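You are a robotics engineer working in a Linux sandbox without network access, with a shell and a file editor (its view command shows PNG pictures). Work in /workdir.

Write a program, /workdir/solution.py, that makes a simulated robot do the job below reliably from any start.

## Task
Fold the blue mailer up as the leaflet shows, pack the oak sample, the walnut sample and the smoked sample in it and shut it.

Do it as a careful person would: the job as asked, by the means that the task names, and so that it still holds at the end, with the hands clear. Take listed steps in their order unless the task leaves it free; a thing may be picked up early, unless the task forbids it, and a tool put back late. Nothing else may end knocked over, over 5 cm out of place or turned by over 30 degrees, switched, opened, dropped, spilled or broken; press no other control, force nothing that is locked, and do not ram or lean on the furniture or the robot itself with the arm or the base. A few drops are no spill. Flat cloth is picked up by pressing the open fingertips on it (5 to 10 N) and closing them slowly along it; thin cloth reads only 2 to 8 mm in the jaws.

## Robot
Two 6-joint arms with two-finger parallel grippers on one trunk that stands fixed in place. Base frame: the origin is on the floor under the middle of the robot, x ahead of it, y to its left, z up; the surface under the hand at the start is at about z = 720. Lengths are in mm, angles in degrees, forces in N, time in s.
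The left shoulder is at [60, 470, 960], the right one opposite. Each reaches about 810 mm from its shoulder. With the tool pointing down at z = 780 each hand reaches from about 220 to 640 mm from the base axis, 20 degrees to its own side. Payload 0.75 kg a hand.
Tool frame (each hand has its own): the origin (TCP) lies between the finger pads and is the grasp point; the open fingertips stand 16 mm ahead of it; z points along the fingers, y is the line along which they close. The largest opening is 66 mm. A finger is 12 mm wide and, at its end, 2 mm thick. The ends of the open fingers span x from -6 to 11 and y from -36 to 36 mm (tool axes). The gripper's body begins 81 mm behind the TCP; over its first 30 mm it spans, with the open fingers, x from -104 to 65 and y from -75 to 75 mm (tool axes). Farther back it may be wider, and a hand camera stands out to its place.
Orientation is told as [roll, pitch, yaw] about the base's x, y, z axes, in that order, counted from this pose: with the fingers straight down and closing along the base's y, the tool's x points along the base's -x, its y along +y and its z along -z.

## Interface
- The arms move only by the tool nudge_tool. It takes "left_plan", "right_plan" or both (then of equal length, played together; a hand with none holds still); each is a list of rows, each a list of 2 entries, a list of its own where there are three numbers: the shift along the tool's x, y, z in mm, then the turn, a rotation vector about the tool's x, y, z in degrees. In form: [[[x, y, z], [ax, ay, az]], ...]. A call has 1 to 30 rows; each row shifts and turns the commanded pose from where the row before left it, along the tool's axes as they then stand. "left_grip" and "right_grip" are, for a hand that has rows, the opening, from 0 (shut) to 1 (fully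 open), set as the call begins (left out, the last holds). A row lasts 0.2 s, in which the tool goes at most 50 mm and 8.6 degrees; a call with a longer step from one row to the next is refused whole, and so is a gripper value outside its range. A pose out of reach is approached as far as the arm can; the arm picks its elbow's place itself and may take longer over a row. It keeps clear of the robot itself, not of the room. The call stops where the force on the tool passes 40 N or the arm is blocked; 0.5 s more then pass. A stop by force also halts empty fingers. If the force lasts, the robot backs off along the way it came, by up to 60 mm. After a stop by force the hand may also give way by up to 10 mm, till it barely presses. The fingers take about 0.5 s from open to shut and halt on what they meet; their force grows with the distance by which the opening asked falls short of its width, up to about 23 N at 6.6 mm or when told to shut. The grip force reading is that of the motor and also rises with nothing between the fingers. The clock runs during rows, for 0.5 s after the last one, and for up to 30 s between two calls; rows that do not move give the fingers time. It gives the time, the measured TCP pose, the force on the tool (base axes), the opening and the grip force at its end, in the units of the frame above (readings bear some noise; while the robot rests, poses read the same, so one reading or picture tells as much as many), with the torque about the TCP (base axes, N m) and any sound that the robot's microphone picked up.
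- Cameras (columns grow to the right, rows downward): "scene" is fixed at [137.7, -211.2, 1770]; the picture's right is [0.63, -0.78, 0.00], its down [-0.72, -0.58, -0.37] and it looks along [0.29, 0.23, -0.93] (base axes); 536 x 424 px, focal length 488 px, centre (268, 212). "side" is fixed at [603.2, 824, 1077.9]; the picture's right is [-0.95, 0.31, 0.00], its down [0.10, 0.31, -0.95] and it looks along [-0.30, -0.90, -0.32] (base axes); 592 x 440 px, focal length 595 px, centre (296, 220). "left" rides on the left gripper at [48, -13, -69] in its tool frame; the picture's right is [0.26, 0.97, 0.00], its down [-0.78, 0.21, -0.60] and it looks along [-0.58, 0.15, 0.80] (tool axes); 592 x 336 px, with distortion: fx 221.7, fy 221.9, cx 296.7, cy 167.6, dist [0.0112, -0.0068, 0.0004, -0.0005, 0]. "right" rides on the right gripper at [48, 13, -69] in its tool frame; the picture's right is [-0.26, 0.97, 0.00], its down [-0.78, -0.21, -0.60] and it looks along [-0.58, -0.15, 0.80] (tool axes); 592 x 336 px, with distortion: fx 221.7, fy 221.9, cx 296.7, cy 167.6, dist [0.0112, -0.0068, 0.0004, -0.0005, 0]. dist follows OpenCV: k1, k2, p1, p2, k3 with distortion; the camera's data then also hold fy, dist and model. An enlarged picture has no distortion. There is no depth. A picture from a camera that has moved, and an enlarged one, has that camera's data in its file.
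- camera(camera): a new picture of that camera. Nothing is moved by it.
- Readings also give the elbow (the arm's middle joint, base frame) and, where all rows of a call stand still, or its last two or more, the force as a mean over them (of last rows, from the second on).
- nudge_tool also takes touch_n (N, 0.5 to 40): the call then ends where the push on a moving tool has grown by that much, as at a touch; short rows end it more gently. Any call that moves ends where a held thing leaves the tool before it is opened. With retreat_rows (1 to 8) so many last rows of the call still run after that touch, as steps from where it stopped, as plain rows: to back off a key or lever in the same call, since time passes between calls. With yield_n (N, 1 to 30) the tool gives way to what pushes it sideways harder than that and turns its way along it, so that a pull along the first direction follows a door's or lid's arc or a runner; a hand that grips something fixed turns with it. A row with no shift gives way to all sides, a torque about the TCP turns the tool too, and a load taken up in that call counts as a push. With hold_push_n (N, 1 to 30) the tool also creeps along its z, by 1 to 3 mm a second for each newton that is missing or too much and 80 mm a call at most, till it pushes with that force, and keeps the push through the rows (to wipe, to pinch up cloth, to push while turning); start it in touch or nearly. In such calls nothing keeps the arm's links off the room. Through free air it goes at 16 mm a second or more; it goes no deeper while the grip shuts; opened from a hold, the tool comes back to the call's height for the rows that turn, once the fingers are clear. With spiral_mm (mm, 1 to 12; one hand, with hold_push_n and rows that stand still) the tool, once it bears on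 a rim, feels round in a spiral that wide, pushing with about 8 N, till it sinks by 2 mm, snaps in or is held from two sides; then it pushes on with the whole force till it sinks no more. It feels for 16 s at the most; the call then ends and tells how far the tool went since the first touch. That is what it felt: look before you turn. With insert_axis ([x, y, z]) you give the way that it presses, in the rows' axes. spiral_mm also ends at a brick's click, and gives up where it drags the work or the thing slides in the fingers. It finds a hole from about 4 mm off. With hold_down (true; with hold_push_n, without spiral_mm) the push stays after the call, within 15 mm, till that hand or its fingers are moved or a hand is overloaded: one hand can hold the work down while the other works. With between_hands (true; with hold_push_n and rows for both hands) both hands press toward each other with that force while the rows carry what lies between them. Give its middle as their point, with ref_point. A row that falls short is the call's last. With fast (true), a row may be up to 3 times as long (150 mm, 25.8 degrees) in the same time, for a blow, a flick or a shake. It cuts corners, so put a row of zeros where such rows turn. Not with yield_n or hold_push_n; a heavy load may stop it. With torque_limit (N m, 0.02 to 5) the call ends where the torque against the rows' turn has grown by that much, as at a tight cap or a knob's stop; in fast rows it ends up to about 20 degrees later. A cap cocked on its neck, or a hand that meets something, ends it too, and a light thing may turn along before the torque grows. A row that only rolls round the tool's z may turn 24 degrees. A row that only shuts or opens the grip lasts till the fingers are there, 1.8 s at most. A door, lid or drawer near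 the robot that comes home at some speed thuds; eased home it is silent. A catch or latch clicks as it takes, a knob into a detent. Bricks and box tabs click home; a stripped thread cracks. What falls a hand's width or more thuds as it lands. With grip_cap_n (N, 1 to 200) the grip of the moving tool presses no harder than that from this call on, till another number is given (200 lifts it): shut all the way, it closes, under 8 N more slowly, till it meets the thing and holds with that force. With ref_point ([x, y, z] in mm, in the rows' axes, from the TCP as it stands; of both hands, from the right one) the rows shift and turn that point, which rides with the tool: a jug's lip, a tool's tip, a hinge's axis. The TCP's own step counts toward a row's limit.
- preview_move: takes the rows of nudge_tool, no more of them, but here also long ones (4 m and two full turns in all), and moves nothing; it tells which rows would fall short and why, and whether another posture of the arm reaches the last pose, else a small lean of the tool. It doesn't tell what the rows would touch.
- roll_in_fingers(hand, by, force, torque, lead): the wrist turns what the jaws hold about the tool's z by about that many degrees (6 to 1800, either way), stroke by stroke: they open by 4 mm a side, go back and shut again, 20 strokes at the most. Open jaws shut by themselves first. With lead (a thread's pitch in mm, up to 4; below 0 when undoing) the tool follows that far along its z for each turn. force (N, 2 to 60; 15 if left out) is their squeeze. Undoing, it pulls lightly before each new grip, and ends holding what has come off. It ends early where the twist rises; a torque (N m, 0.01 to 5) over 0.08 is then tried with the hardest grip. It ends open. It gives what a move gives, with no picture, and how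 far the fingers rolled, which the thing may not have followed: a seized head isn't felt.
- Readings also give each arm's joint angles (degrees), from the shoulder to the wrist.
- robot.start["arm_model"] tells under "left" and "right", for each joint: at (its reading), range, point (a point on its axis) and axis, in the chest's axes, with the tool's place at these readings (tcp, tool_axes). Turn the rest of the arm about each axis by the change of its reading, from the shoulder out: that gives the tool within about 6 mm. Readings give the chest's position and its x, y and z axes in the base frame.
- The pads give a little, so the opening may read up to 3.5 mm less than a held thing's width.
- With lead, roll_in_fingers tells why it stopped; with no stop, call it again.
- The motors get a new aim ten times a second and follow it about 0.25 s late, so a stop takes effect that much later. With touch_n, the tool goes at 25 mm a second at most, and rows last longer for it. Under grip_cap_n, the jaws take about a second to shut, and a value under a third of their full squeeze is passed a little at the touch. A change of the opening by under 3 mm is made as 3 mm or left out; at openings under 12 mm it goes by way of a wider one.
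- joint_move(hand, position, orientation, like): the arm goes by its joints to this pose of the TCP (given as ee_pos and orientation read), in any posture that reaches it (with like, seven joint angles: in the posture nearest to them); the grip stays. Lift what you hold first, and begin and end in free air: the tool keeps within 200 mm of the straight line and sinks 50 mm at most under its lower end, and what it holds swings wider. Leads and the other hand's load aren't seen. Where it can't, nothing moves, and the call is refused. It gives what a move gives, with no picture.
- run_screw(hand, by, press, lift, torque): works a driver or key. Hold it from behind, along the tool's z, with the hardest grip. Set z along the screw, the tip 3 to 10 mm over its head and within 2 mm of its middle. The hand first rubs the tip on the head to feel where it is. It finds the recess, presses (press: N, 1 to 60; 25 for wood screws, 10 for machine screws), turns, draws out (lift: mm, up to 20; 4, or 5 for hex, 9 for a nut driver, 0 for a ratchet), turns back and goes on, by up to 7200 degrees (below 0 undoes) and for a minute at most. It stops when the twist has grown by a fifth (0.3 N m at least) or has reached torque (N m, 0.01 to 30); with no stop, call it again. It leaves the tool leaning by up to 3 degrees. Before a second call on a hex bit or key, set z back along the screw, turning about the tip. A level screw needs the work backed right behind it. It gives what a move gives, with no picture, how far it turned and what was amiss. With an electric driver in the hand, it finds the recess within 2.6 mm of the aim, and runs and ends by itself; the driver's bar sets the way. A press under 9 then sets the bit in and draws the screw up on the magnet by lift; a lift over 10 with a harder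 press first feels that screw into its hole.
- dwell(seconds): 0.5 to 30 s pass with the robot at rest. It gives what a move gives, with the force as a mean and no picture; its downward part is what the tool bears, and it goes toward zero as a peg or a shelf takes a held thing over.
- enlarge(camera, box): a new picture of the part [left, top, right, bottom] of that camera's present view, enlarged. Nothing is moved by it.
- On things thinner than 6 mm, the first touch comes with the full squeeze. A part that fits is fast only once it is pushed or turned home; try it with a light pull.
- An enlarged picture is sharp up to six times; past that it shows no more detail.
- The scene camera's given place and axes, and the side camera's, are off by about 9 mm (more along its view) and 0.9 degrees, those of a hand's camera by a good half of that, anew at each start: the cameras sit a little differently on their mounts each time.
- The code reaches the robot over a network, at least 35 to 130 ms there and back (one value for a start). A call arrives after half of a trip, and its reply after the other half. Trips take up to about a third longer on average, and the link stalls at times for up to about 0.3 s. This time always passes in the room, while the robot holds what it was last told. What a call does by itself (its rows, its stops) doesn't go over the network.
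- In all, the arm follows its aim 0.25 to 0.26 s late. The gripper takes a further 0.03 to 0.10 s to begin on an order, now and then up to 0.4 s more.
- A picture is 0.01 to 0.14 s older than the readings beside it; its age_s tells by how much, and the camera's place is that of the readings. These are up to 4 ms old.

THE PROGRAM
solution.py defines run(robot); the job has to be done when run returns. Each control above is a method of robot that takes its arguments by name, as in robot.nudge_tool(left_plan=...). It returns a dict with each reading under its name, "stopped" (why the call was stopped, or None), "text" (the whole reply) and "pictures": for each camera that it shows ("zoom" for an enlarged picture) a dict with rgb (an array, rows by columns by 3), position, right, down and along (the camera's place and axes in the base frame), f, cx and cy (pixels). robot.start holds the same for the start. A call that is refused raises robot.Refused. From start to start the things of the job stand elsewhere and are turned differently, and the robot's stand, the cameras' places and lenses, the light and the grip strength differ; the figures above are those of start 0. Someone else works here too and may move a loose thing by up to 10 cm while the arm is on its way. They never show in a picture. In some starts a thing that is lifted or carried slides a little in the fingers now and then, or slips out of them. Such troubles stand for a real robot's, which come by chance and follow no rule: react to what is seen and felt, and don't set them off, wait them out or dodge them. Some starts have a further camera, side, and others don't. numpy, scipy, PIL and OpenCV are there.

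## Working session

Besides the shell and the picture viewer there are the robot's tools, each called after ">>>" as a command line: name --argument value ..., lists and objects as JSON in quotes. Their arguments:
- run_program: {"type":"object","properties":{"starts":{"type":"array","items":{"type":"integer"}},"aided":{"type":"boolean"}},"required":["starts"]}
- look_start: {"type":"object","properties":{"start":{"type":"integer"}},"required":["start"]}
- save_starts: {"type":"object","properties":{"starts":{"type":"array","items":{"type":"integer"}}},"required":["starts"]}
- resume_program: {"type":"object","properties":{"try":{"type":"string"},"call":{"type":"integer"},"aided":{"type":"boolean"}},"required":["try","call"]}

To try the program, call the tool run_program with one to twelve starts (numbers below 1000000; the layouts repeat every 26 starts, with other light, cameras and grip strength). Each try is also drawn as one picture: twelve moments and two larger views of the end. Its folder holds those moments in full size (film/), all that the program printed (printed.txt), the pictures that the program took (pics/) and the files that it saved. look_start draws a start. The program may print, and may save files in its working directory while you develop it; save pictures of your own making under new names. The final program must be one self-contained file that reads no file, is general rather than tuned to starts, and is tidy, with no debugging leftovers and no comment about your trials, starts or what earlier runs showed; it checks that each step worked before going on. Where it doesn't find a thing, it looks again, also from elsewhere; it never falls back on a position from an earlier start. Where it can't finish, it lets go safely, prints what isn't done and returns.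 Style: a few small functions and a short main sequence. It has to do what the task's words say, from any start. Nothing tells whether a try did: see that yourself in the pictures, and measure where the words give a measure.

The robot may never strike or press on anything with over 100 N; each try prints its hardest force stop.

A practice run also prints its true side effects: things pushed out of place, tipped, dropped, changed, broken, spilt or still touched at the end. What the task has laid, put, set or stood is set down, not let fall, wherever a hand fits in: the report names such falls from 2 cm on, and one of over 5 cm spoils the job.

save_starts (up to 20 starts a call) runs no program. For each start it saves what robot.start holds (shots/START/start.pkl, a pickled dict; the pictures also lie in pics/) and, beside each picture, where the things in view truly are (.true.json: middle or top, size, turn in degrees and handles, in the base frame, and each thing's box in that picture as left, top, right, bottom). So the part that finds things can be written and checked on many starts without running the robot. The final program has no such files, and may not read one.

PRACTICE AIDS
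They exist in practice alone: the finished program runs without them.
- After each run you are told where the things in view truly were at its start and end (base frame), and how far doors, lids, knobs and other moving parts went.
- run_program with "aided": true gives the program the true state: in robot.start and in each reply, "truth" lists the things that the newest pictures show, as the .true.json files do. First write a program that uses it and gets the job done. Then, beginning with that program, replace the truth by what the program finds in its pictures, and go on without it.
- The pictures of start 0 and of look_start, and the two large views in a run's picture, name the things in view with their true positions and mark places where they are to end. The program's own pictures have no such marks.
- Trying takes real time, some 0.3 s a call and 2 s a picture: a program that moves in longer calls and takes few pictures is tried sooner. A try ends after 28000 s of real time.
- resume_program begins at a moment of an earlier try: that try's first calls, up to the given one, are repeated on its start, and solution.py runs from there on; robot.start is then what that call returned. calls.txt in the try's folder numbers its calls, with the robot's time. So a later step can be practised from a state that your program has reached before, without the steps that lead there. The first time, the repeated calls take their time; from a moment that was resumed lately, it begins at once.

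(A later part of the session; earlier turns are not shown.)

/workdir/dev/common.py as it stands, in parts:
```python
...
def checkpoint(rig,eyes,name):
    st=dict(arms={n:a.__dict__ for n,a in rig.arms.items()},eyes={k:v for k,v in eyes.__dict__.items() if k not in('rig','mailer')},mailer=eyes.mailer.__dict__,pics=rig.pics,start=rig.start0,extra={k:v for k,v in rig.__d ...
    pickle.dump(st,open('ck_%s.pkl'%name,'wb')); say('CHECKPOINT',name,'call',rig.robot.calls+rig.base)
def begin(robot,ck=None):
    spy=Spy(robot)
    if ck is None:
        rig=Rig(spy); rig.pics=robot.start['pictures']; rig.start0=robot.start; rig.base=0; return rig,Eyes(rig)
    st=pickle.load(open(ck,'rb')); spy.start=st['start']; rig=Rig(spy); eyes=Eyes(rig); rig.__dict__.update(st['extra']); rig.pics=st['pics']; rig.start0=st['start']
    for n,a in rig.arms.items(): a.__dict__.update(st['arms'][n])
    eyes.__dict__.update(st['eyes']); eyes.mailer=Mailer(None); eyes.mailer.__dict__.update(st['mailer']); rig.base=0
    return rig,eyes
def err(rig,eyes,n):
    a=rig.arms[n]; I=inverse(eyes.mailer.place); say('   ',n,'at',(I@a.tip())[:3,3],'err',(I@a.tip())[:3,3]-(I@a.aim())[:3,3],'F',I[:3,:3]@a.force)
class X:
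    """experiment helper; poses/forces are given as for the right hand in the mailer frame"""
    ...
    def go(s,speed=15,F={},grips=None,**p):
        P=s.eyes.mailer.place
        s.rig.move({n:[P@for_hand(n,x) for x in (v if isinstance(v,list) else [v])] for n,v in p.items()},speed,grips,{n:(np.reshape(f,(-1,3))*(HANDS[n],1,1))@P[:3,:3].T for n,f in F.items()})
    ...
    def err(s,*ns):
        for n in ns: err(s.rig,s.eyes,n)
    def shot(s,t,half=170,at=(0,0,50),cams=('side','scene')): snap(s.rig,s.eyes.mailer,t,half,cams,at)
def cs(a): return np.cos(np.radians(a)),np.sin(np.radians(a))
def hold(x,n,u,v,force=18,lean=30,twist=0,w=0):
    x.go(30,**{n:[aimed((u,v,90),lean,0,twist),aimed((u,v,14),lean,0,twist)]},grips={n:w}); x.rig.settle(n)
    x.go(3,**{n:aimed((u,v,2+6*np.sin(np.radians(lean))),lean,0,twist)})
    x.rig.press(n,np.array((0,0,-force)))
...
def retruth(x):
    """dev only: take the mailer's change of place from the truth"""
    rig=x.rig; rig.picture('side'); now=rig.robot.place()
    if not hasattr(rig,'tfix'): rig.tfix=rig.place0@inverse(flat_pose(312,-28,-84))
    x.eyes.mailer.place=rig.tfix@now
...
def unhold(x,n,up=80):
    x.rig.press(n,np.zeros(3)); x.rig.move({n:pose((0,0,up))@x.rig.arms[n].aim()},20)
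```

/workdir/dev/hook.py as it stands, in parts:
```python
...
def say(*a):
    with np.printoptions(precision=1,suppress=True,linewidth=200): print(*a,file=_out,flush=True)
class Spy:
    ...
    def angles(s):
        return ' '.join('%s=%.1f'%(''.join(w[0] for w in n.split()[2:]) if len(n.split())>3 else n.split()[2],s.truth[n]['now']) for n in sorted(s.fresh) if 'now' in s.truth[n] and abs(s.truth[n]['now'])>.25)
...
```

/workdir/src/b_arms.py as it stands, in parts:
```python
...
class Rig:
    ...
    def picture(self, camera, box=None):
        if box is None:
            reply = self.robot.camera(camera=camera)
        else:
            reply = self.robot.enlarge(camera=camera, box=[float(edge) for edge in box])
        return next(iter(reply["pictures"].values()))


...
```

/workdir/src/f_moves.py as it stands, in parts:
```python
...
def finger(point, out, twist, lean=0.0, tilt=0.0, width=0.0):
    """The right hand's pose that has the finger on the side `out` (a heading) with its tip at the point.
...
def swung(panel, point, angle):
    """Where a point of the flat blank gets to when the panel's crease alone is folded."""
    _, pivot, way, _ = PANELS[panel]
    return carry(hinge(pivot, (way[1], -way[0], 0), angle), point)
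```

```bash
cd /workdir; cat dev/hook.py dev/common.py dev/e9.py dev/e10.py dev/reach.py dev/show.py dev/build.sh
```

```text
# ---- dev hooks
import pickle, os
from PIL import Image as _Image
_out=open('log.txt','w'); _n=[0]; _LOG=[]
def say(*a):
    with np.printoptions(precision=1,suppress=True,linewidth=200): print(*a,file=_out,flush=True)
class Spy:
    def __init__(s,r): s._r=r; s.start=r.start; s.Refused=r.Refused; s.truth={}; s.calls=0; s.note(r.start)
    def note(s,r):
        s.fresh=[t['name'] for t in r.get('truth') or []]
        for t in r.get('truth') or []: s.truth[t['name']]=t
    def __getattr__(s,k):
        def f(**kw):
            r=getattr(s._r,k)(**kw); s.calls+=1; s.note(r)
            t=[l for l in r.get('text','').split('\n') if l and not l.startswith(('left_','right_','chest','clock','left joints','right joints'))]
            if t and k not in('camera','enlarge'): say('   #%d'%s.calls,*t)
            return r
        return f
    def angles(s):
        return ' '.join('%s=%.1f'%(''.join(w[0] for w in n.split()[2:]) if len(n.split())>3 else n.split()[2],s.truth[n]['now']) for n in sorted(s.fresh) if 'now' in s.truth[n] and abs(s.truth[n]['now'])>.25)
    def place(s):
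        t=s.truth['blue mailer']; return flat_pose(t['centre'][0],t['centre'][1],t['yaw'])
def overlay(view,mailer=None,reach=4):
    im=view.rgb.astype(np.uint8).copy()
    cs,_=cv2.findContours(view.hidden,cv2.RETR_LIST,cv2.CHAIN_APPROX_NONE); cv2.drawContours(im,cs,-1,(255,0,255),1)
    if mailer is not None:
        e=Edges(view,mailer,reach); fr=mailer.frames(); P=view.pixels(np.vstack([carry(fr[n],f) for n,f in e.flat.items()]))
        for p,sh,fo in zip(P,e.shown,e.found):
            if sh: cv2.circle(im,tuple((p*16).astype(int)),14,(0,255,0) if fo else (255,0,0),-1,cv2.LINE_AA,4)
    return im
def keep(im,tag):
    _n[0]+=1; _Image.fromarray(im).save('v%03d_%s.jpg'%(_n[0],tag.replace(' ','_')),quality=92)
def snap(rig,mailer,tag,half=150,cams=('side',),at=(0,0,50)):
    for cam in cams:
        if cam in HANDS: keep(rig.picture(cam)['rgb'],tag); continue
        p=rig.robot.start['pictures'][cam] if cam in rig.robot.start.get('pictures',{}) else rig.pics[cam]
        v=View(p,camera_pose(p)); P=carry(mailer.place,at); q=v.pixels(P); H,W=p['rgb'].shape[:2]
        h=min(half*p['f']/np.linalg.norm(P-p['position']),H/2); w=h*W/H; x=np.clip(q[0],w,W-w); y=np.clip(q[1],h,H-h)
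        keep(rig.picture(cam,[x-w,y-h,x+w,y+h])['rgb'],tag)
    say('#%d'%rig.robot.calls,tag,rig.robot.angles(),'box',[rig.robot.truth['blue mailer'][k] for k in('centre','yaw','tilt')] if 'blue mailer' in rig.robot.fresh else '')

_take=Rig.take
def _logged(self,reply):
    try: _take(self,reply)
    finally:
        _LOG.append({n:dict(q=a.joints.copy(),cmd=a.command.copy(),goal=a.goal.copy(),F=a.force.copy(),M=np.array(reply[n+'_ft_torque']),push=a.push.copy(),drive=a.drive.copy()) for n,a in self.arms.items()})
        pickle.dump(_LOG,open('joints.pkl','wb'))
Rig.take=_logged

def park(rig):
    rig.move({n:flat_pose(340,0,-90)@for_hand(n,aimed((300,0,230),twist=-45)) for n in HANDS},speed=40)
def calib(rig,eyes):
    park(rig)
    v=eyes.view('scene'); eyes.mailer,score=find_blank(v)
    for name in HANDS:
        arm=rig.arms[name]; first=True
        for p in (aimed((60,10,130),twist=-45),aimed((40,10,55),twist=-45),aimed((100,30,70),twist=0),aimed((110,30,70),30,0,0),aimed((150,20,70),45,0,0),aimed((110,30,80),30,0,-60),aimed((80,30,90),20,60,-80),aimed((60,0,70),twist=-90)):
            rig.move({name:eyes.mailer.place@for_hand(name,p)},speed=30); rig.settle(name)
            if not first and name not in eyes.tips_seen: eyes.tips_seen[name]=eyes.find_fingertips(name)
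            ok=eyes.sight(name,(15,4) if first else (5,2)); r=eyes.calibrate(); first=False
            if not ok: say('sight failed')
        park(rig)
    v=eyes.view('scene'); say('scene cam',locate_camera(v,eyes.mailer,eyes.mailer.place[:3,3],(15,1.5))); eyes.scene=v.camera
def checkpoint(rig,eyes,name):
    st=dict(arms={n:a.__dict__ for n,a in rig.arms.items()},eyes={k:v for k,v in eyes.__dict__.items() if k not in('rig','mailer')},mailer=eyes.mailer.__dict__,pics=rig.pics,start=rig.start0,extra={k:v for k,v in rig.__dict__.items() if k not in('robot','arms','pics','start0')})
    pickle.dump(st,open('ck_%s.pkl'%name,'wb')); say('CHECKPOINT',name,'call',rig.robot.calls+rig.base)
def begin(robot,ck=None):
    spy=Spy(robot)
    if ck is None:
        rig=Rig(spy); rig.pics=robot.start['pictures']; rig.start0=robot.start; rig.base=0; return rig,Eyes(rig)
    st=pickle.load(open(ck,'rb')); spy.start=st['start']; rig=Rig(spy); eyes=Eyes(rig); rig.__dict__.update(st['extra']); rig.pics=st['pics']; rig.start0=st['start']
    for n,a in rig.arms.items(): a.__dict__.update(st['arms'][n])
    eyes.__dict__.update(st['eyes']); eyes.mailer=Mailer(None); eyes.mailer.__dict__.update(st['mailer']); rig.base=0
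    return rig,eyes
def err(rig,eyes,n):
    a=rig.arms[n]; I=inverse(eyes.mailer.place); say('   ',n,'at',(I@a.tip())[:3,3],'err',(I@a.tip())[:3,3]-(I@a.aim())[:3,3],'F',I[:3,:3]@a.force)
class X:
    """experiment helper; poses/forces are given as for the right hand in the mailer frame"""
    def __init__(s,rig,eyes): s.rig=rig; s.eyes=eyes
    def go(s,speed=15,F={},grips=None,**p):
        P=s.eyes.mailer.place
        s.rig.move({n:[P@for_hand(n,x) for x in (v if isinstance(v,list) else [v])] for n,v in p.items()},speed,grips,{n:(np.reshape(f,(-1,3))*(HANDS[n],1,1))@P[:3,:3].T for n,f in F.items()})
    def at(s,n): return for_hand(n,inverse(s.eyes.mailer.place)@s.rig.arms[n].tip())
    def err(s,*ns):
        for n in ns: err(s.rig,s.eyes,n)
    def shot(s,t,half=170,at=(0,0,50),cams=('side','scene')): snap(s.rig,s.eyes.mailer,t,half,cams,at)
def cs(a): return np.cos(np.radians(a)),np.sin(np.radians(a))
def hold(x,n,u,v,force=18,lean=30,twist=0,w=0):
    x.go(30,**{n:[aimed((u,v,90),lean,0,twist),aimed((u,v,14),lean,0,twist)]},grips={n:w}); x.rig.settle(n)
    x.go(3,**{n:aimed((u,v,2+6*np.sin(np.radians(lean))),lean,0,twist)})
    x.rig.press(n,np.array((0,0,-force)))
def press(x,n,F): x.rig.press(n,x.eyes.mailer.place[:3,:3]@(np.array(F,float)*(HANDS[n],1,1)))

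def catch(x,n,panel,point,out,twist,lean,tilt,tops,push=7,lift=3,off=4,cams=('side',),at=(60,100,30),half=170):
    rig=x.rig; o=heading(out); P=np.array([*point,0.3]); w=66
    f=lambda p: finger(p,out,twist,lean,tilt,w)
    tipnow=lambda: carry(x.at(n),inverse(f((0,0,0)))[:3,3])
    x.go(30,**{n:[f(P+off*o+(0,0,60)),f(P+off*o+(0,0,8))]},grips={n:w}); rig.settle(n,within=0.8)
    x.go(3,**{n:f(P+off*o)}); say('landed',tipnow()-P)
    x.go(1,**{n:f(P)},F={n:-push*o}); d=tipnow()-P; say('butted',d,d@o); x.err('left','right')
    a0=0
    for top in tops:
        A=np.linspace(a0,top,6)[1:]; a0=top
        x.go(4,**{n:[f(swung(panel,P,a)) for a in A]},F={n:[swung(panel,P-push*o+(0,0,lift*min(a/10,1)),a)-swung(panel,P,a) for a in A]}); x.err(n); x.shot('lift%d'%top,half,at,cams)
    return f,P
def retruth(x):
    """dev only: take the mailer's change of place from the truth"""
    rig=x.rig; rig.picture('side'); now=rig.robot.place()
    if not hasattr(rig,'tfix'): rig.tfix=rig.place0@inverse(flat_pose(312,-28,-84))
    x.eyes.mailer.place=rig.tfix@now
def drag(x,n,to,force=6):
    rig=x.rig; a=rig.arms[n]; P=x.eyes.mailer.place; T=to@inverse(P)@a.aim(); d=unit(T[:3,3]-a.aim()[:3,3])
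    rig.press(n,np.array((0,0,-force)))
    rig.move({n:[between(a.aim(),T,0.1),T]},8,pushes={n:(0,0,-force)+0.5*force*d}); rig.press(n,np.array((0,0,-force)))
    retruth(x); say('dragged',x.eyes.mailer.place[:3,3],yaw_of(x.eyes.mailer.place))
def unhold(x,n,up=80):
    x.rig.press(n,np.zeros(3)); x.rig.move({n:pose((0,0,up))@x.rig.arms[n].aim()},20)

def run(robot):
    rig,eyes=begin(robot,'/workdir/runs/009_start25/ck_cal.pkl'); x=X(rig,eyes); rig.place0=eyes.mailer.place.copy()
    for a in rig.arms.values(): a.push=np.zeros(3)
    hold(x,'left',-15,-20,12,w=60); x.err('left')
    f,P=catch(x,'right','back',(92,200.8),71,-19,10,20,(40,),push=4,lift=1.2)
    x.go(6,right=[f(swung('back',P,a)) for a in(30,20,15)],F={'right':[(0,-3,0),(0,-2,0),(0,0,0)]})
    x.go(6,right=[f(swung('back',P+(5,15,0),a)) for a in(15,1)]); x.shot('rel',170,(60,100,30),('side',))
    x.go(4,right=[f(swung('back',P+(-2,-7,0),1))]); x.shot('under',70,(90,190,20),('side',))
    for A in((10,20,30),(40,50,60),(70,80,90)):
        x.go(8,right=[f(swung('back',P+(-2,-7-min(a,60)/6,0),a)) for a in A],F={'right':[(0,-2*cs(a)[1],1.2*cs(a)[0]) for a in A]}); x.err('right'); x.shot('at%d'%A[-1],170,(60,100,60),('side',))
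    x.go(8,right=[f(swung('back',P+(-2,-17,0),a)) for a in(70,50,30,20)],F={'right':(0,0,0)}); x.shot('rel',170,(60,100,60),('side',))
    checkpoint(rig,eyes,'a')

def run(robot):
    rig,eyes=begin(robot,'/workdir/runs/019_start25/ck_a.pkl'); x=X(rig,eyes)
    f=lambda p,w=66,lean=10,tilt=20: finger(p,71,-19,lean,tilt,w); P=np.array((92,200.8,0.3))
    x.go(15,right=f(swung('back',P+(70,-17,0),20)+(0,0,20)))
    x.go(30,right=f(swung('back',P+(100,-60,0),20)+(0,0,60)))
    drag(x,'left',flat_pose(405,10,-90))
    unhold(x,'left',30); retruth(x)
    hold(x,'left',0,18,18,w=50); retruth(x)
    f,P=catch(x,'right','front',(28,-112.8),-90,0,10,20,(15,40),push=9,lift=3.5,at=(30,-100,20),half=80)
    x.go(4,right=[f(swung('front',P,a)) for a in(25,15)],F={'right':[(0,4,0),(0,0,0)]})
    x.go(4,right=[f(swung('front',P+(0,-10,0),a)) for a in(15,0)]); x.shot('rel',80,(30,-100,20),('side',))
    checkpoint(rig,eyes,'a'); retruth(x)
    x.go(4,right=f(P+(0,3,0))); x.shot('under',80,(30,-100,20),('side',))
    g=lambda a,w: finger(swung('front',P+(0,4+min(a,60)/5,-1),a),-90,0,10,20,w)
    for A in((10,20,30),(45,60),(75,90)):
        x.go(6,right=[g(a,66) for a in A],F={'right':[(0,3*cs(a)[1],3*cs(a)[0]) for a in A]}); x.err('right'); x.shot('at%d'%A[-1],100,(30,-50,30),('side',))
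    x.go(8,right=[g(a,66) for a in(70,50,30,20)],F={'right':(0,0,0)}); x.shot('rel',100,(30,-50,30),('side',))
    unhold(x,'left',20); hold(x,'left',45,36,15,35); retruth(x)
    g=lambda a: finger(swung('front',(40,-98,-1),a),-90,0,10,20,0)
    x.go(8,right=g(15),grips={'right':0})
    for A in((40,60,80,100,120),(135,),(150,),(165,),(175,)):
        x.go(6,right=[g(a) for a in A],F={'right':[(0,3*cs(a)[1],3*cs(a)[0]) for a in A]}); x.err('right'); x.shot('at%d'%A[-1],100,(30,-50,30),('side',))
    x.go(8,right=[g(a) for a in range(160,19,-20)],F={'right':(0,0,0)}); x.shot('rel',100,(30,-50,30),('side',))
    checkpoint(rig,eyes,'b')
import sys,pickle,glob; sys.path.insert(0,'/workdir')
import numpy as np
src=''.join(open(f).read() for f in sorted(glob.glob('/workdir/src/*.py')))
exec(src)
from scipy.spatial import ConvexHull
start=pickle.load(open('/workdir/shots/25/start.pkl','rb'))
ARMS={n:Arm(n,start) for n in HANDS}
def ik(n,place,p):
    a=ARMS[n]; j=a.joints.copy(); T=place@for_hand(n,p); T0=a.tip(j)
    for s in np.linspace(0,1,8)[1:]:
        j2=a.joints_for(between(T0,T,s),j)
        if j2 is None: return None
        j=j2
    return j
def dense(h):
    s=np.linspace(0,1,9)[:,None,None,None]; return np.unique((h[:,None]*s+h*(1-s)).reshape(-1,3).round(1),axis=0)
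def dist(A,B):
    """approximate signed distance between convex point sets"""
    r=[]
    for a,b in((A,B),(B,A)):
        e=ConvexHull(a).equations; r.append((dense(b)@e[:,:3].T+e[:,3]).max(1).min())
    return min(r)
def hulls(n,place,p,w): return [carry(place@for_hand(n,p),h) for h in hand_hulls(w)]
PART=['f-','f+','rail','body','D405','cam']
def card(m): return {k:carry(f,[(u,v,z) for u,v in PANELS[k][3] for z in(0,3)]) for k,f in m.frames().items()}
def check(tag,m,lim=8,**hs):
    out=[tag]; H={}
    for n,(p,w) in hs.items():
        j=ik(n,m.place,p); out.append('%s %s'%(n,'UNREACHABLE' if j is None else j.round().astype(int)))
        H[n]=hulls(n,m.place,p,w); obs=card(m)|{'BEAM':BEAM}
        for nm,h in zip(PART,H[n]):
            if h[:,2].min()<TABLE+lim and nm[0]!='f': out.append('%s-table %.0f'%(nm,h[:,2].min()-TABLE))
            for k,o in obs.items():
                if np.any(h.min(0)>o.max(0)+lim) or np.any(o.min(0)>h.max(0)+lim): continue
                d=dist(h,o)
                if d<lim: out.append('%s-%s %.0f'%(nm,k,d))
    if len(H)==2:
        d,a,b=min((dist(a,b),na,nb) for na,a in zip(PART,H['left']) for nb,b in zip(PART,H['right'])); out.append('hands %s/%s %.0f'%(a,b,d))
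    print(' | '.join(out))
# usage: show.py run cols width [indices or slices]
import sys; sys.path.insert(0,'/workdir/dev')
from an import *
d=rundir(sys.argv[1]); fs=sorted(glob.glob(d+'/v*.jpg'))
sel=[]
for a in sys.argv[4:]:
    if ':' in a: sel+=fs[slice(*[int(x) if x else None for x in a.split(':')])]
    elif a.lstrip('-').isdigit(): sel.append(fs[int(a)])
    else: sel+=[f for f in fs if a in f.split('/')[-1]]
sel=sel or fs
mont([np.array(Image.open(f)) for f in sel],int(sys.argv[2]),int(sys.argv[3]),labels=[str(fs.index(f))+' '+f.split('/')[-1][5:-4] for f in sel])
#!/bin/bash
cd /workdir; cat src/*.py dev/hook.py "$@" > solution.py; python3 -m py_compile solution.py
```

View /workdir/start0/pics/000_scene.png

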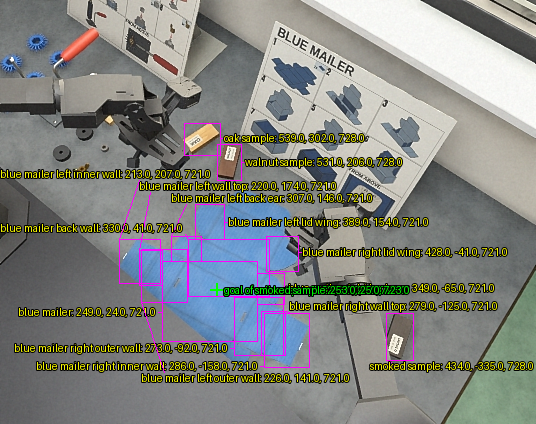

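```bash
cd /workdir; ls runs/021_start25 pics; cat runs/021_start25/log.txt | cut -c1-220; python3 dev/show.py 021 3 500
```

```text
pics:

runs/021_start25:
calls.txt
ck_a.pkl
film
film.png
joints.pkl
log.txt
pics
printed.txt
solution.py
v001_lift15.jpg
v002_lift40.jpg
v003_rel.jpg
v004_under.jpg
v005_at30.jpg
v006_at60.jpg
dragged [387.2  -1.7 720. ] -88.95784833594944
landed [-1.1 -3.6  0.7]
butted [-1.9  1.2  0.7] -1.2140498102427417
    left at [ 0.4 20.6  6.2] err [1.7 2.6 1.2] F [-0.6 -0.2 26.5]
    right at [ 20.4 -79.5   8.9] err [-1.9  1.2  0.8] F [  9.9 -17.4   7.5]
    right at [ 20.2 -78.1  21.1] err [-2.2  0.7 -2.9] F [ -2.5 -10.9  -8.3]
#24 lift15 bw=32.1 fw=11.8 low=0.4 row=0.3 box [[382.0, -5.0, 721.0], -89.0, 0]
    right at [ 20.7 -66.9  45.7] err [-1.7  0.2 -2.1] F [ -1.4 -12.4  -4.1]
#26 lift40 bw=32.1 fw=37.4 low=0.4 row=0.3 box [[383.0, -5.0, 721.0], -89.0, 0]
#29 rel bw=32.1 fw=15.3 low=0.4 row=0.3 box [[383.0, -5.0, 721.0], -89.0, 0]
CHECKPOINT a call 29
#32 under bw=32.1 fw=15.3 low=0.4 row=0.3 box [[383.0, -5.0, 721.0], -89.0, 0]
    right at [ 20.7 -66.1  31.3] err [-1.7 -1.2 -1.7] F [-1.4 -3.1 -9.6]
#34 at30 bw=32.1 fw=36.6 low=0.4 row=0.3 box [[383.0, -5.0, 721.0], -89.0, 0]
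    right at [ 21.1 -53.9  43.1] err [ -1.3 -10.   -4.2] F [ 10.9 -14.7   0.1]
#36 at60 bw=32.1 fw=53.2 low=0.4 box [[383.0, -5.0, 721.0], -89.0, 0]
   #37 stops so far: 1, the hardest at 40 N stopped in row 2 (left hand): the force on the tool passed its limit at 40 N (the readings are from after the stop) (hand on the other arm); the commanded pose is now the measu
```

View /workdir/dev/a.png

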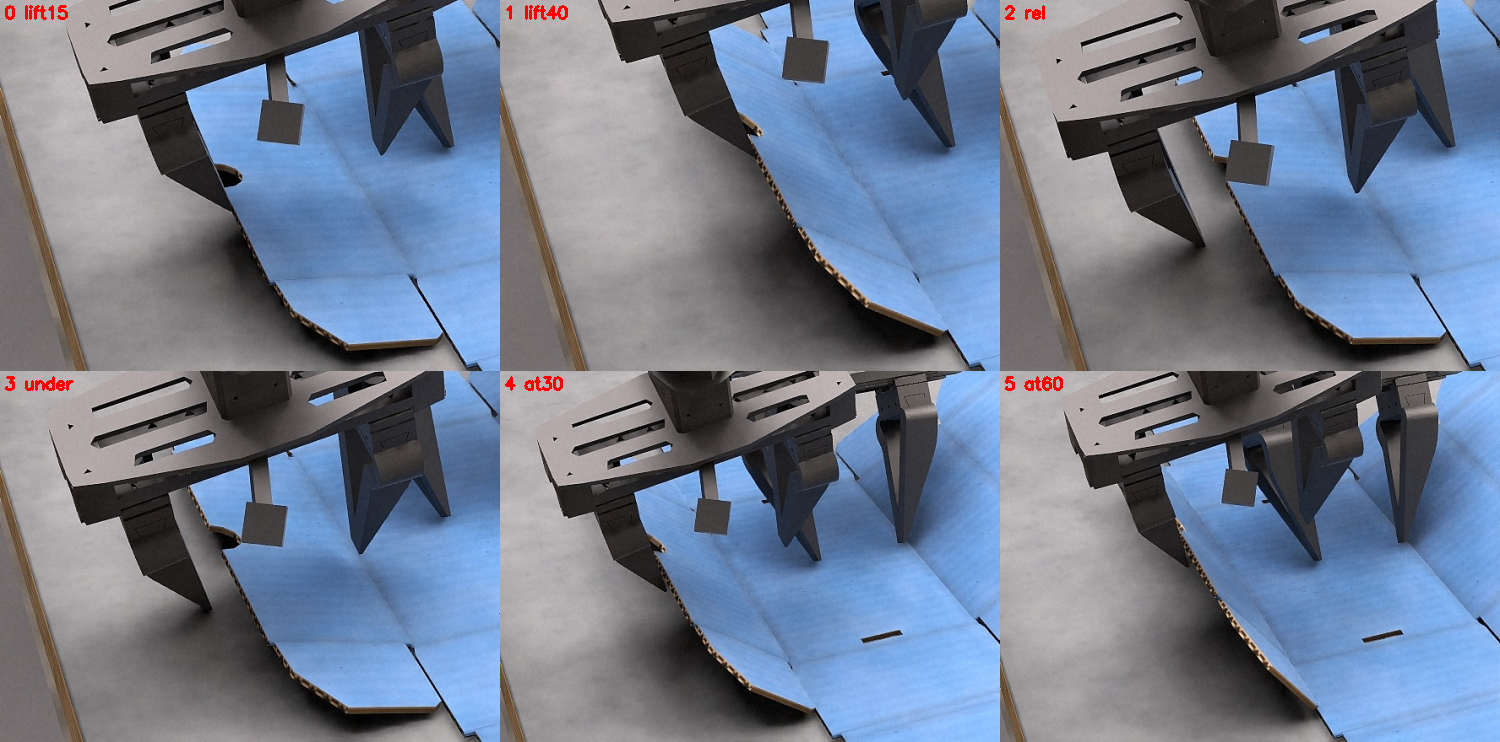

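```bash
cd /workdir; cat >> dev/common.py <<'EOF'
def safe(fn):
    def run(robot):
        try: fn(robot)
        except Trouble as e: say('TROUBLE',str(e)[:200]); print('TROUBLE',str(e)[:100])
    return run
def ang(x,tag=''):
    x.rig.picture('side'); r=x.rig.robot; say('#%d'%r.calls,tag,r.angles(),[r.truth['blue mailer'][k] for k in('centre','yaw','tilt')] if 'blue mailer' in r.fresh else '')
EOF
cat > dev/e11.py <<'EOF'
@safe
def run(robot):
    rig,eyes=begin(robot,'/workdir/runs/021_start25/ck_a.pkl'); x=X(rig,eyes); retruth(x)
    unhold(x,'left',20); hold(x,'left',45,32,12,35); retruth(x)
    P=np.array((45,-112.8,0.3))
    g=lambda a,w=50: finger(swung('front',P+(0,4+min(a,60)/6,-1),a),-90,0,10,20,w)
    x.go(8,right=finger(P+(0,-8,3),-90,0,10,20,50),grips={'right':50})
    def arc(a0,a1,f=3):
        A=np.linspace(a0,a1,int(abs(a1-a0)/15)+2)[1:]
        x.go(6,right=[g(a) for a in A],F={'right':[(0,f*cs(a)[1],f*cs(a)[0]) for a in A]})
    arc(0,90); x.err('right'); x.shot('at90',100,(30,-50,30),('side',))
    arc(90,25,0); ang(x,'rel')
    arc(25,90); ang(x,'again'); rig.robot.dwell(seconds=30); rig.robot.dwell(seconds=30); ang(x,'held')
    arc(90,25,0); ang(x,'rel'); rig.robot.dwell(seconds=30); ang(x,'waited')
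    a=25
    for top in (125,145,160,175):
        arc(a,top); x.err('right'); x.shot('at%d'%top,100,(30,-50,30),('side',)); a=top/2-15
        arc(top,a,0); ang(x,'rel')
    x.shot('rel',100,(30,-50,30),('side',))
    checkpoint(rig,eyes,'b')
EOF
dev/build.sh dev/common.py dev/e11.py
```

```text
(no output)
```

>>> resume_program --try "021_start25" --call 130 --aided true

```text
start 25: the program ran to its end; ended at 294 s after 39 calls; force stops 1, the hardest at 40 N; side effects: post box is still touched; post box front is still touched; picture: runs/022_start25/film.png
truly, at the start (base frame, mm): blue mailer middle [312.0, -28.0, 721.0], turned -84.0 degrees; oak sample middle [549.0, 376.0, 728.0], turned 162.0 degrees; blue mailer inside top [316.0, -27.0, 723.0], turned -84.0 degrees; walnut sample middle [514.0, 273.0, 728.0], turned 127.0 degrees; smoked sample middle [447.0, -216.0, 728.0], turned -90.0 degrees; blue mailer right outer wall middle [324.0, -146.0, 721.0], turned to -0.0 degrees (shut 90.0, open 0.0); blue mailer back wall middle [393.0, -19.0, 721.0], turned to -0.0 degrees (shut 90.0, open 0.0); blue mailer right back ear middle [403.0, -126.0, 721.0], turned to 0.0 degrees (shut 90.0, open 0.0); blue mailer right wall top middle [327.0, -180.0, 721.0], turned to -0.0 degrees (shut 90.0, open 0.0); blue mailer front wall middle [230.0, -36.0, 721.0], turned to 0.0 degrees (shut 90.0, open 0.0); blue mailer right front ear middle [242.0, -143.0, 721.0], turned to -0.0 degrees (shut 90.0, open 0.0); blue mailer right inner wall middle [330.0, -212.0, 721.0], turned to -0.0 degrees (shut 90.0, open 0.0); blue mailer lid middle [473.0, -11.0, 721.0], turned to -0.0 degrees (shut 90.0, open 0.0); blue mailer right lid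 wing middle [483.0, -110.0, 721.0], turned to 0.0 degrees (shut 90.0, open 0.0); blue mailer left inner wall middle [293.0, 157.0, 721.0], turned to -0.0 degrees (shut 90.0, open 0.0); blue mailer left back ear middle [381.0, 87.0, 721.0], turned to 0.0 degrees (shut 90.0, open 0.0)
truly, at the end (base frame, mm): blue mailer middle [388.0, -5.0, 721.0], turned -88.0 degrees; oak sample middle [549.0, 376.0, 728.0], turned 162.0 degrees; blue mailer inside top [392.0, -5.0, 723.0], turned -88.0 degrees; walnut sample middle [514.0, 273.0, 728.0], turned 127.0 degrees; smoked sample middle [462.0, -215.0, 728.0], turned -91.0 degrees; blue mailer front wall middle [364.0, -6.0, 734.0], turned to 156.2 degrees (shut 90.0, open 0.0); blue mailer right front ear middle [359.0, -101.0, 752.0], turned to -65.4 degrees (shut 90.0, open 0.0); blue mailer back wall middle [465.0, -2.0, 738.0], turned to 32.2 degrees (shut 90.0, open 0.0); blue mailer left back ear middle [460.0, 105.0, 737.0], turned to -0.0 degrees (shut 90.0, open 0.0); blue mailer left outer wall middle [384.0, 114.0, 722.0], turned to 0.1 degrees (shut 90.0, open 0.0); blue mailer left front ear middle [351.0, 88.0, 752.0], turned to -65.4 degrees (shut 90.0, open 0.0); blue mailer right outer wall middle [393.0, -124.0, 722.0], turned to 0.2 degrees (shut 90.0, open 0.0); blue mailer right back ear middle [468.0, -110.0, 737.0], turned to -0.0 degrees (shut 90.0, open 0.0); blue mailer left wall top middle [382.0, 147.0, 722.0], turned to -0.0 degrees (shut 90.0, open 0.0); blue mailer right wall top middle [394.0, -158.0, 722.0], turned to 0.1 degrees (shut 90.0, open 0.0); blue mailer left lid wing middle [530.0, 99.0, 781.0], turned to -0.1 degrees (shut 90.0, open 0.0)
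truly, parts that move: blue mailer right outer wall turns from 90 (shut) to 0 (open) degrees: -0 at the start, -0 to 0.4 on the way, 0.2 at the end; blue mailer back wall turns from 90 (shut) to 0 (open) degrees: -0 at the start, -0 to 36.5 on the way, 32.2 at the end; blue mailer right back ear turns from 90 (shut) to 0 (open) degrees: 0 at the start, 0 to 0 on the way, -0 at the end; blue mailer right wall top turns from 90 (shut) to 0 (open) degrees: -0 at the start, -0 to 0.1 on the way, 0.1 at the end; blue mailer front wall turns from 90 (shut) to 0 (open) degrees: 0 at the start, 0 to 156.4 on the way, 156.2 at the end; blue mailer right front ear turns from 90 (shut) to 0 (open) degrees: -0 at the start, -66.2 to -0 on the way, -65.4 at the end; blue mailer right inner wall turns from 90 (shut) to 0 (open) degrees: -0 at the start, -0 to -0 on the way, 0 at the end; blue mailer lid turns from 90 (shut) to 0 (open) degrees: -0 at the start, -0 to 0.9 on the way, -0 at the end
TROUBLE stopped in row 16 (right hand): the force on the tool passed its limit at 40 N (the readings are fro
```

```bash
cd /workdir; cat runs/022_start25/log.txt | cut -c1-220; python3 dev/show.py 022 3 500
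```

```text
    right at [ 35.8 -31.8  54.4] err [-3.6 -2.3 -0.8] F [  6.  -10.1   2.6]
#15 at90 bw=32.2 fw=82.9 low=0.3 row=0.4 box [[386.0, -7.0, 721.0], -89.0, 0]
#17 rel bw=32.2 fw=39.9 low=0.3 row=0.4 [[386.0, -7.0, 721.0], -89.0, 0]
#19 again bw=32.2 fw=85.7 low=0.3 row=0.3 [[386.0, -7.0, 721.0], -89.0, 0]
#22 held bw=32.2 fw=90.9 row=0.3 [[387.0, -6.0, 721.0], -88.0, 0]
#24 rel bw=32.2 fw=52.6 row=0.3 [[387.0, -6.0, 721.0], -88.0, 0]
#26 waited bw=32.2 fw=52.6 row=0.3 [[387.0, -6.0, 721.0], -88.0, 0]
    right at [37.3 -2.  47.3] err [-2.1 -0.1 -0.5] F [ 5.3 -7.8  4.7]
#28 at125 bw=32.2 fw=119.8 row=0.3 box [[387.0, -6.0, 721.0], -88.0, 0]
#30 rel bw=32.2 fw=59.8 row=0.3 [[387.0, -6.0, 721.0], -88.0, 0]
    right at [38.9 11.5 37.4] err [-0.5  1.3  0.6] F [ 11.4 -13.1  12.6]
#32 at145 bw=32.2 fw=140.5 lfe=-9.7 rfe=-9.7 box [[387.0, -6.0, 721.0], -88.0, 0]
#34 rel bw=32.2 fw=71.7 lfe=-1.0 rfe=-1.0 [[387.0, -6.0, 721.0], -88.0, 0]
    right at [38.6 13.9 31.6] err [-0.7 -2.6  5.5] F [ 15.1 -14.   22.2]
#36 at160 bw=32.2 fw=148.5 lfe=-30.1 rfe=-30.1 box [[387.0, -6.0, 721.0], -88.0, 0]
#38 rel bw=32.2 fw=79.6 lfe=-17.0 rfe=-17.0 [[387.0, -6.0, 721.0], -88.0, 0]
   #39 stops so far: 1, the hardest at 40 N stopped in row 16 (right hand): the force on the tool passed its limit at 40 N (the readings are from after the stop); the commanded pose is now the measured one
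TROUBLE stopped in row 16 (right hand): the force on the tool passed its limit at 40 N (the readings are from after the stop); the commanded pose is now the measured one
```

View /workdir/dev/a.png

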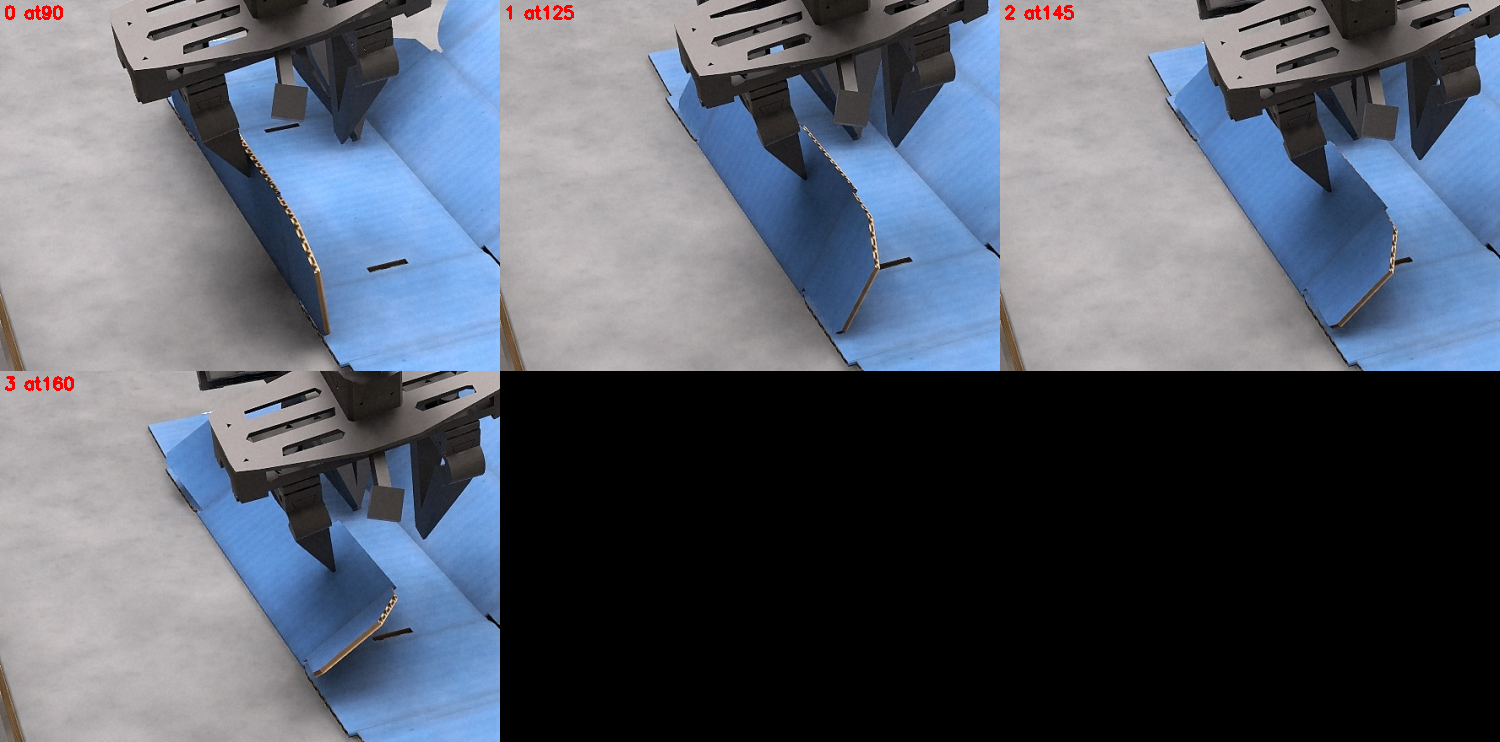

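```bash
cd /workdir
cat > dev/e12.py <<'EOF'
@safe
def run(robot):
    rig,eyes=begin(robot,'/workdir/runs/021_start25/ck_a.pkl'); x=X(rig,eyes); retruth(x)
    unhold(x,'left',20); hold(x,'left',45,32,12,35); retruth(x)
    P=np.array((45,-112.8,0.3))
    g=lambda a,w=50: finger(swung('front',P+(0,4+min(a,60)/6,-1),a),-90,0,10,20,w)
    x.go(8,right=finger(P+(0,-8,3),-90,0,10,20,50),grips={'right':50})
    def arc(a0,a1,f=3):
        A=np.linspace(a0,a1,int(abs(a1-a0)/15)+2)[1:]
        x.go(10,right=[g(a) for a in A],F={'right':[(0,f*cs(a)[1],f*cs(a)[0]) for a in A]})
    a=0
    for t in (0,5,10,15,30,60,120):
        arc(a,134); ang(x,'up')
        for _ in range(int(np.ceil(t/30))): rig.robot.dwell(seconds=min(t,30))
        ang(x,'held %d'%t); a=60
        arc(134,a,0); ang(x,'rel')
    checkpoint(rig,eyes,'b')
EOF
dev/build.sh dev/common.py dev/e12.py
```

```text
(no output)
```

>>> resume_program --try "021_start25" --call 130 --aided true

```text
start 25: the program ran to its end; ended at 449 s after 57 calls; force stops 0; side effects: post box is still touched; picture: runs/023_start25/film.png
truly, at the start (base frame, mm): blue mailer middle [312.0, -28.0, 721.0], turned -84.0 degrees; oak sample middle [549.0, 376.0, 728.0], turned 162.0 degrees; blue mailer inside top [316.0, -27.0, 723.0], turned -84.0 degrees; walnut sample middle [514.0, 273.0, 728.0], turned 127.0 degrees; smoked sample middle [447.0, -216.0, 728.0], turned -90.0 degrees; blue mailer right outer wall middle [324.0, -146.0, 721.0], turned to -0.0 degrees (shut 90.0, open 0.0); blue mailer back wall middle [393.0, -19.0, 721.0], turned to -0.0 degrees (shut 90.0, open 0.0); blue mailer right back ear middle [403.0, -126.0, 721.0], turned to 0.0 degrees (shut 90.0, open 0.0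); blue mailer right wall top middle [327.0, -180.0, 721.0], turned to -0.0 degrees (shut 90.0, open 0.0); blue mailer front wall middle [230.0, -36.0, 721.0], turned to 0.0 degrees (shut 90.0, open 0.0); blue mailer right front ear middle [242.0, -143.0, 721.0], turned to -0.0 degrees (shut 90.0, open 0.0); blue mailer right inner wall middle [330.0, -212.0, 721.0], turned to -0.0 degrees (shut 90.0, open 0.0); blue mailer lid middle [473.0, -11.0, 721.0], turned to -0.0 degrees (shut 90.0, open 0.0); blue mailer right lid wing middle [483.0, -110.0, 721.0], turned to 0.0 degrees (shut 90.0, open 0.0); blue mailer left inner wall middle [293.0, 157.0, 721.0], turned to -0.0 degrees (shut 90.0, open 0.0); blue mailer left back ear middle [381.0, 87.0, 721.0], turned to 0.0 degrees (shut 90.0, open 0.0)
truly, at the end (base frame, mm): blue mailer middle [391.0, -7.0, 721.0], turned -86.0 degrees; oak sample middle [549.0, 376.0, 728.0], turned 162.0 degrees; blue mailer inside top [395.0, -7.0, 723.0], turned -86.0 degrees; walnut sample middle [514.0, 273.0, 728.0], turned 127.0 degrees; smoked sample middle [471.0, -216.0, 728.0], turned -89.0 degrees; blue mailer front wall middle [334.0, -11.0, 751.0], turned to 79.0 degrees (shut 90.0, open 0.0); blue mailer back wall middle [468.0, -2.0, 738.0], turned to 32.7 degrees (shut 90.0, open 0.0); blue mailer left back ear middle [459.0, 106.0, 737.0], turned to -0.0 degrees (shut 90.0, open 0.0); blue mailer right front ear middle [341.0, -118.0, 750.0], turned to -0.2 degrees (shut 90.0, open 0.0); blue mailer left outer wall middle [383.0, 112.0, 722.0], turned to 0.1 degrees (shut 90.0, open 0.0); blue mailer left front ear middle [327.0, 96.0, 750.0], turned to 0.0 degrees (shut 90.0, open 0.0); blue mailer left wall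 top middle [380.0, 146.0, 722.0], turned to -0.0 degrees (shut 90.0, open 0.0); blue mailer right outer wall middle [399.0, -126.0, 722.0], turned to 0.1 degrees (shut 90.0, open 0.0); blue mailer left lid wing middle [529.0, 102.0, 781.0], turned to -0.1 degrees (shut 90.0, open 0.0); blue mailer lid middle [536.0, 3.0, 781.0], turned to -0.3 degrees (shut 90.0, open 0.0); blue mailer left inner wall middle [378.0, 179.0, 722.0], turned to -0.0 degrees (shut 90.0, open 0.0)
truly, parts that move: blue mailer right outer wall turns from 90 (shut) to 0 (open) degrees: -0 at the start, -0 to 0.5 on the way, 0.1 at the end; blue mailer back wall turns from 90 (shut) to 0 (open) degrees: -0 at the start, -0 to 32.7 on the way, 32.7 at the end; blue mailer right back ear turns from 90 (shut) to 0 (open) degrees: 0 at the start, 0 to 0 on the way, -0 at the end; blue mailer right wall top turns from 90 (shut) to 0 (open) degrees: -0 at the start, -0 to 0.3 on the way, 0.2 at the end; blue mailer front wall turns from 90 (shut) to 0 (open) degrees: 0 at the start, 0 to 133.1 on the way, 79 at the end; blue mailer right front ear turns from 90 (shut) to 0 (open) degrees: -0 at the start, -0.2 to -0 on the way, -0.2 at the end; blue mailer right inner wall turns from 90 (shut) to 0 (open) degrees: -0 at the start, -0 to -0 on the way, -0 at the end; blue mailer lid turns from 90 (shut) to 0 (open) degrees: -0 at the start, -0.3 to 0.2 on the way, -0.3 at the end
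```

```bash
cd /workdir; cat runs/023_start25/log.txt | cut -c1-220; tail -60 runs/023_start25/calls.txt | cut -c1-60 | awk 'NR%4==0'
```

```text
#14 up bw=32.7 fw=128.3 row=0.5 rwt=0.3 [[388.0, -7.0, 721.0], -87.0, 0]
#15 held 0 bw=32.7 fw=128.5 row=0.5 rwt=0.3 [[388.0, -7.0, 721.0], -87.0, 0]
#17 rel bw=32.7 fw=65.2 row=0.5 rwt=0.3 [[388.0, -7.0, 721.0], -87.0, 0]
#19 up bw=32.7 fw=129.4 row=0.5 rwt=0.3 [[388.0, -7.0, 721.0], -87.0, 0]
#21 held 5 bw=32.7 fw=130.0 row=0.4 rwt=0.3 [[388.0, -7.0, 721.0], -87.0, 0]
#23 rel bw=32.7 fw=75.8 row=0.4 rwt=0.3 [[388.0, -7.0, 721.0], -87.0, 0]
#25 up bw=32.7 fw=129.4 row=0.4 rwt=0.3 [[388.0, -7.0, 721.0], -87.0, 0]
#27 held 10 bw=32.7 fw=130.9 row=0.4 rwt=0.3 [[388.0, -7.0, 721.0], -87.0, 0]
#29 rel bw=32.7 fw=77.5 lid=-0.3 row=0.4 [[388.0, -7.0, 721.0], -87.0, 0]
#31 up bw=32.7 fw=131.6 row=0.3 rwt=0.3 [[388.0, -7.0, 721.0], -87.0, 0]
#33 held 15 bw=32.7 fw=133.1 row=0.3 rwt=0.3 [[388.0, -7.0, 721.0], -87.0, 0]
#35 rel bw=32.7 fw=79.0 lid=-0.3 [[388.0, -7.0, 721.0], -87.0, 0]
#37 up bw=32.7 fw=129.4 rwt=0.3 [[388.0, -7.0, 721.0], -87.0, 0]
#39 held 30 bw=32.7 fw=132.1 rwt=0.3 [[389.0, -7.0, 721.0], -87.0, 0]
#41 rel bw=32.7 fw=79.0 lid=-0.3 [[389.0, -7.0, 721.0], -87.0, 0]
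#43 up bw=32.7 fw=127.3 rwt=0.3 [[389.0, -7.0, 721.0], -87.0, 0]
#46 held 60 bw=32.7 fw=130.2 rwt=0.3 [[390.0, -7.0, 721.0], -87.0, 0]
#48 rel bw=32.7 fw=79.0 lid=-0.3 [[390.0, -7.0, 721.0], -87.0, 0]
#50 up bw=32.7 fw=127.6 rwt=0.3 [[390.0, -7.0, 721.0], -87.0, 0]
#55 held 120 bw=32.7 fw=132.0 [[391.0, -7.0, 721.0], -86.0, 0]
#57 rel bw=32.7 fw=79.0 lid=-0.3 [[391.0, -7.0, 721.0], -86.0, 0]
CHECKPOINT b call 57
131 152.1 s camera
135 156.5 s nudge_tool
139 160.1 s nudge_tool
143 166.7 s nudge_tool
147 169.6 s camera
151 177.9 s camera
155 183.5 s camera
159 196.8 s camera
163 215.2 s camera
167 220.7 s camera
171 254.0 s camera
175 317.9 s dwell
179 323.3 s nudge_tool
183 415.2 s dwell
187 448.5 s camera
```

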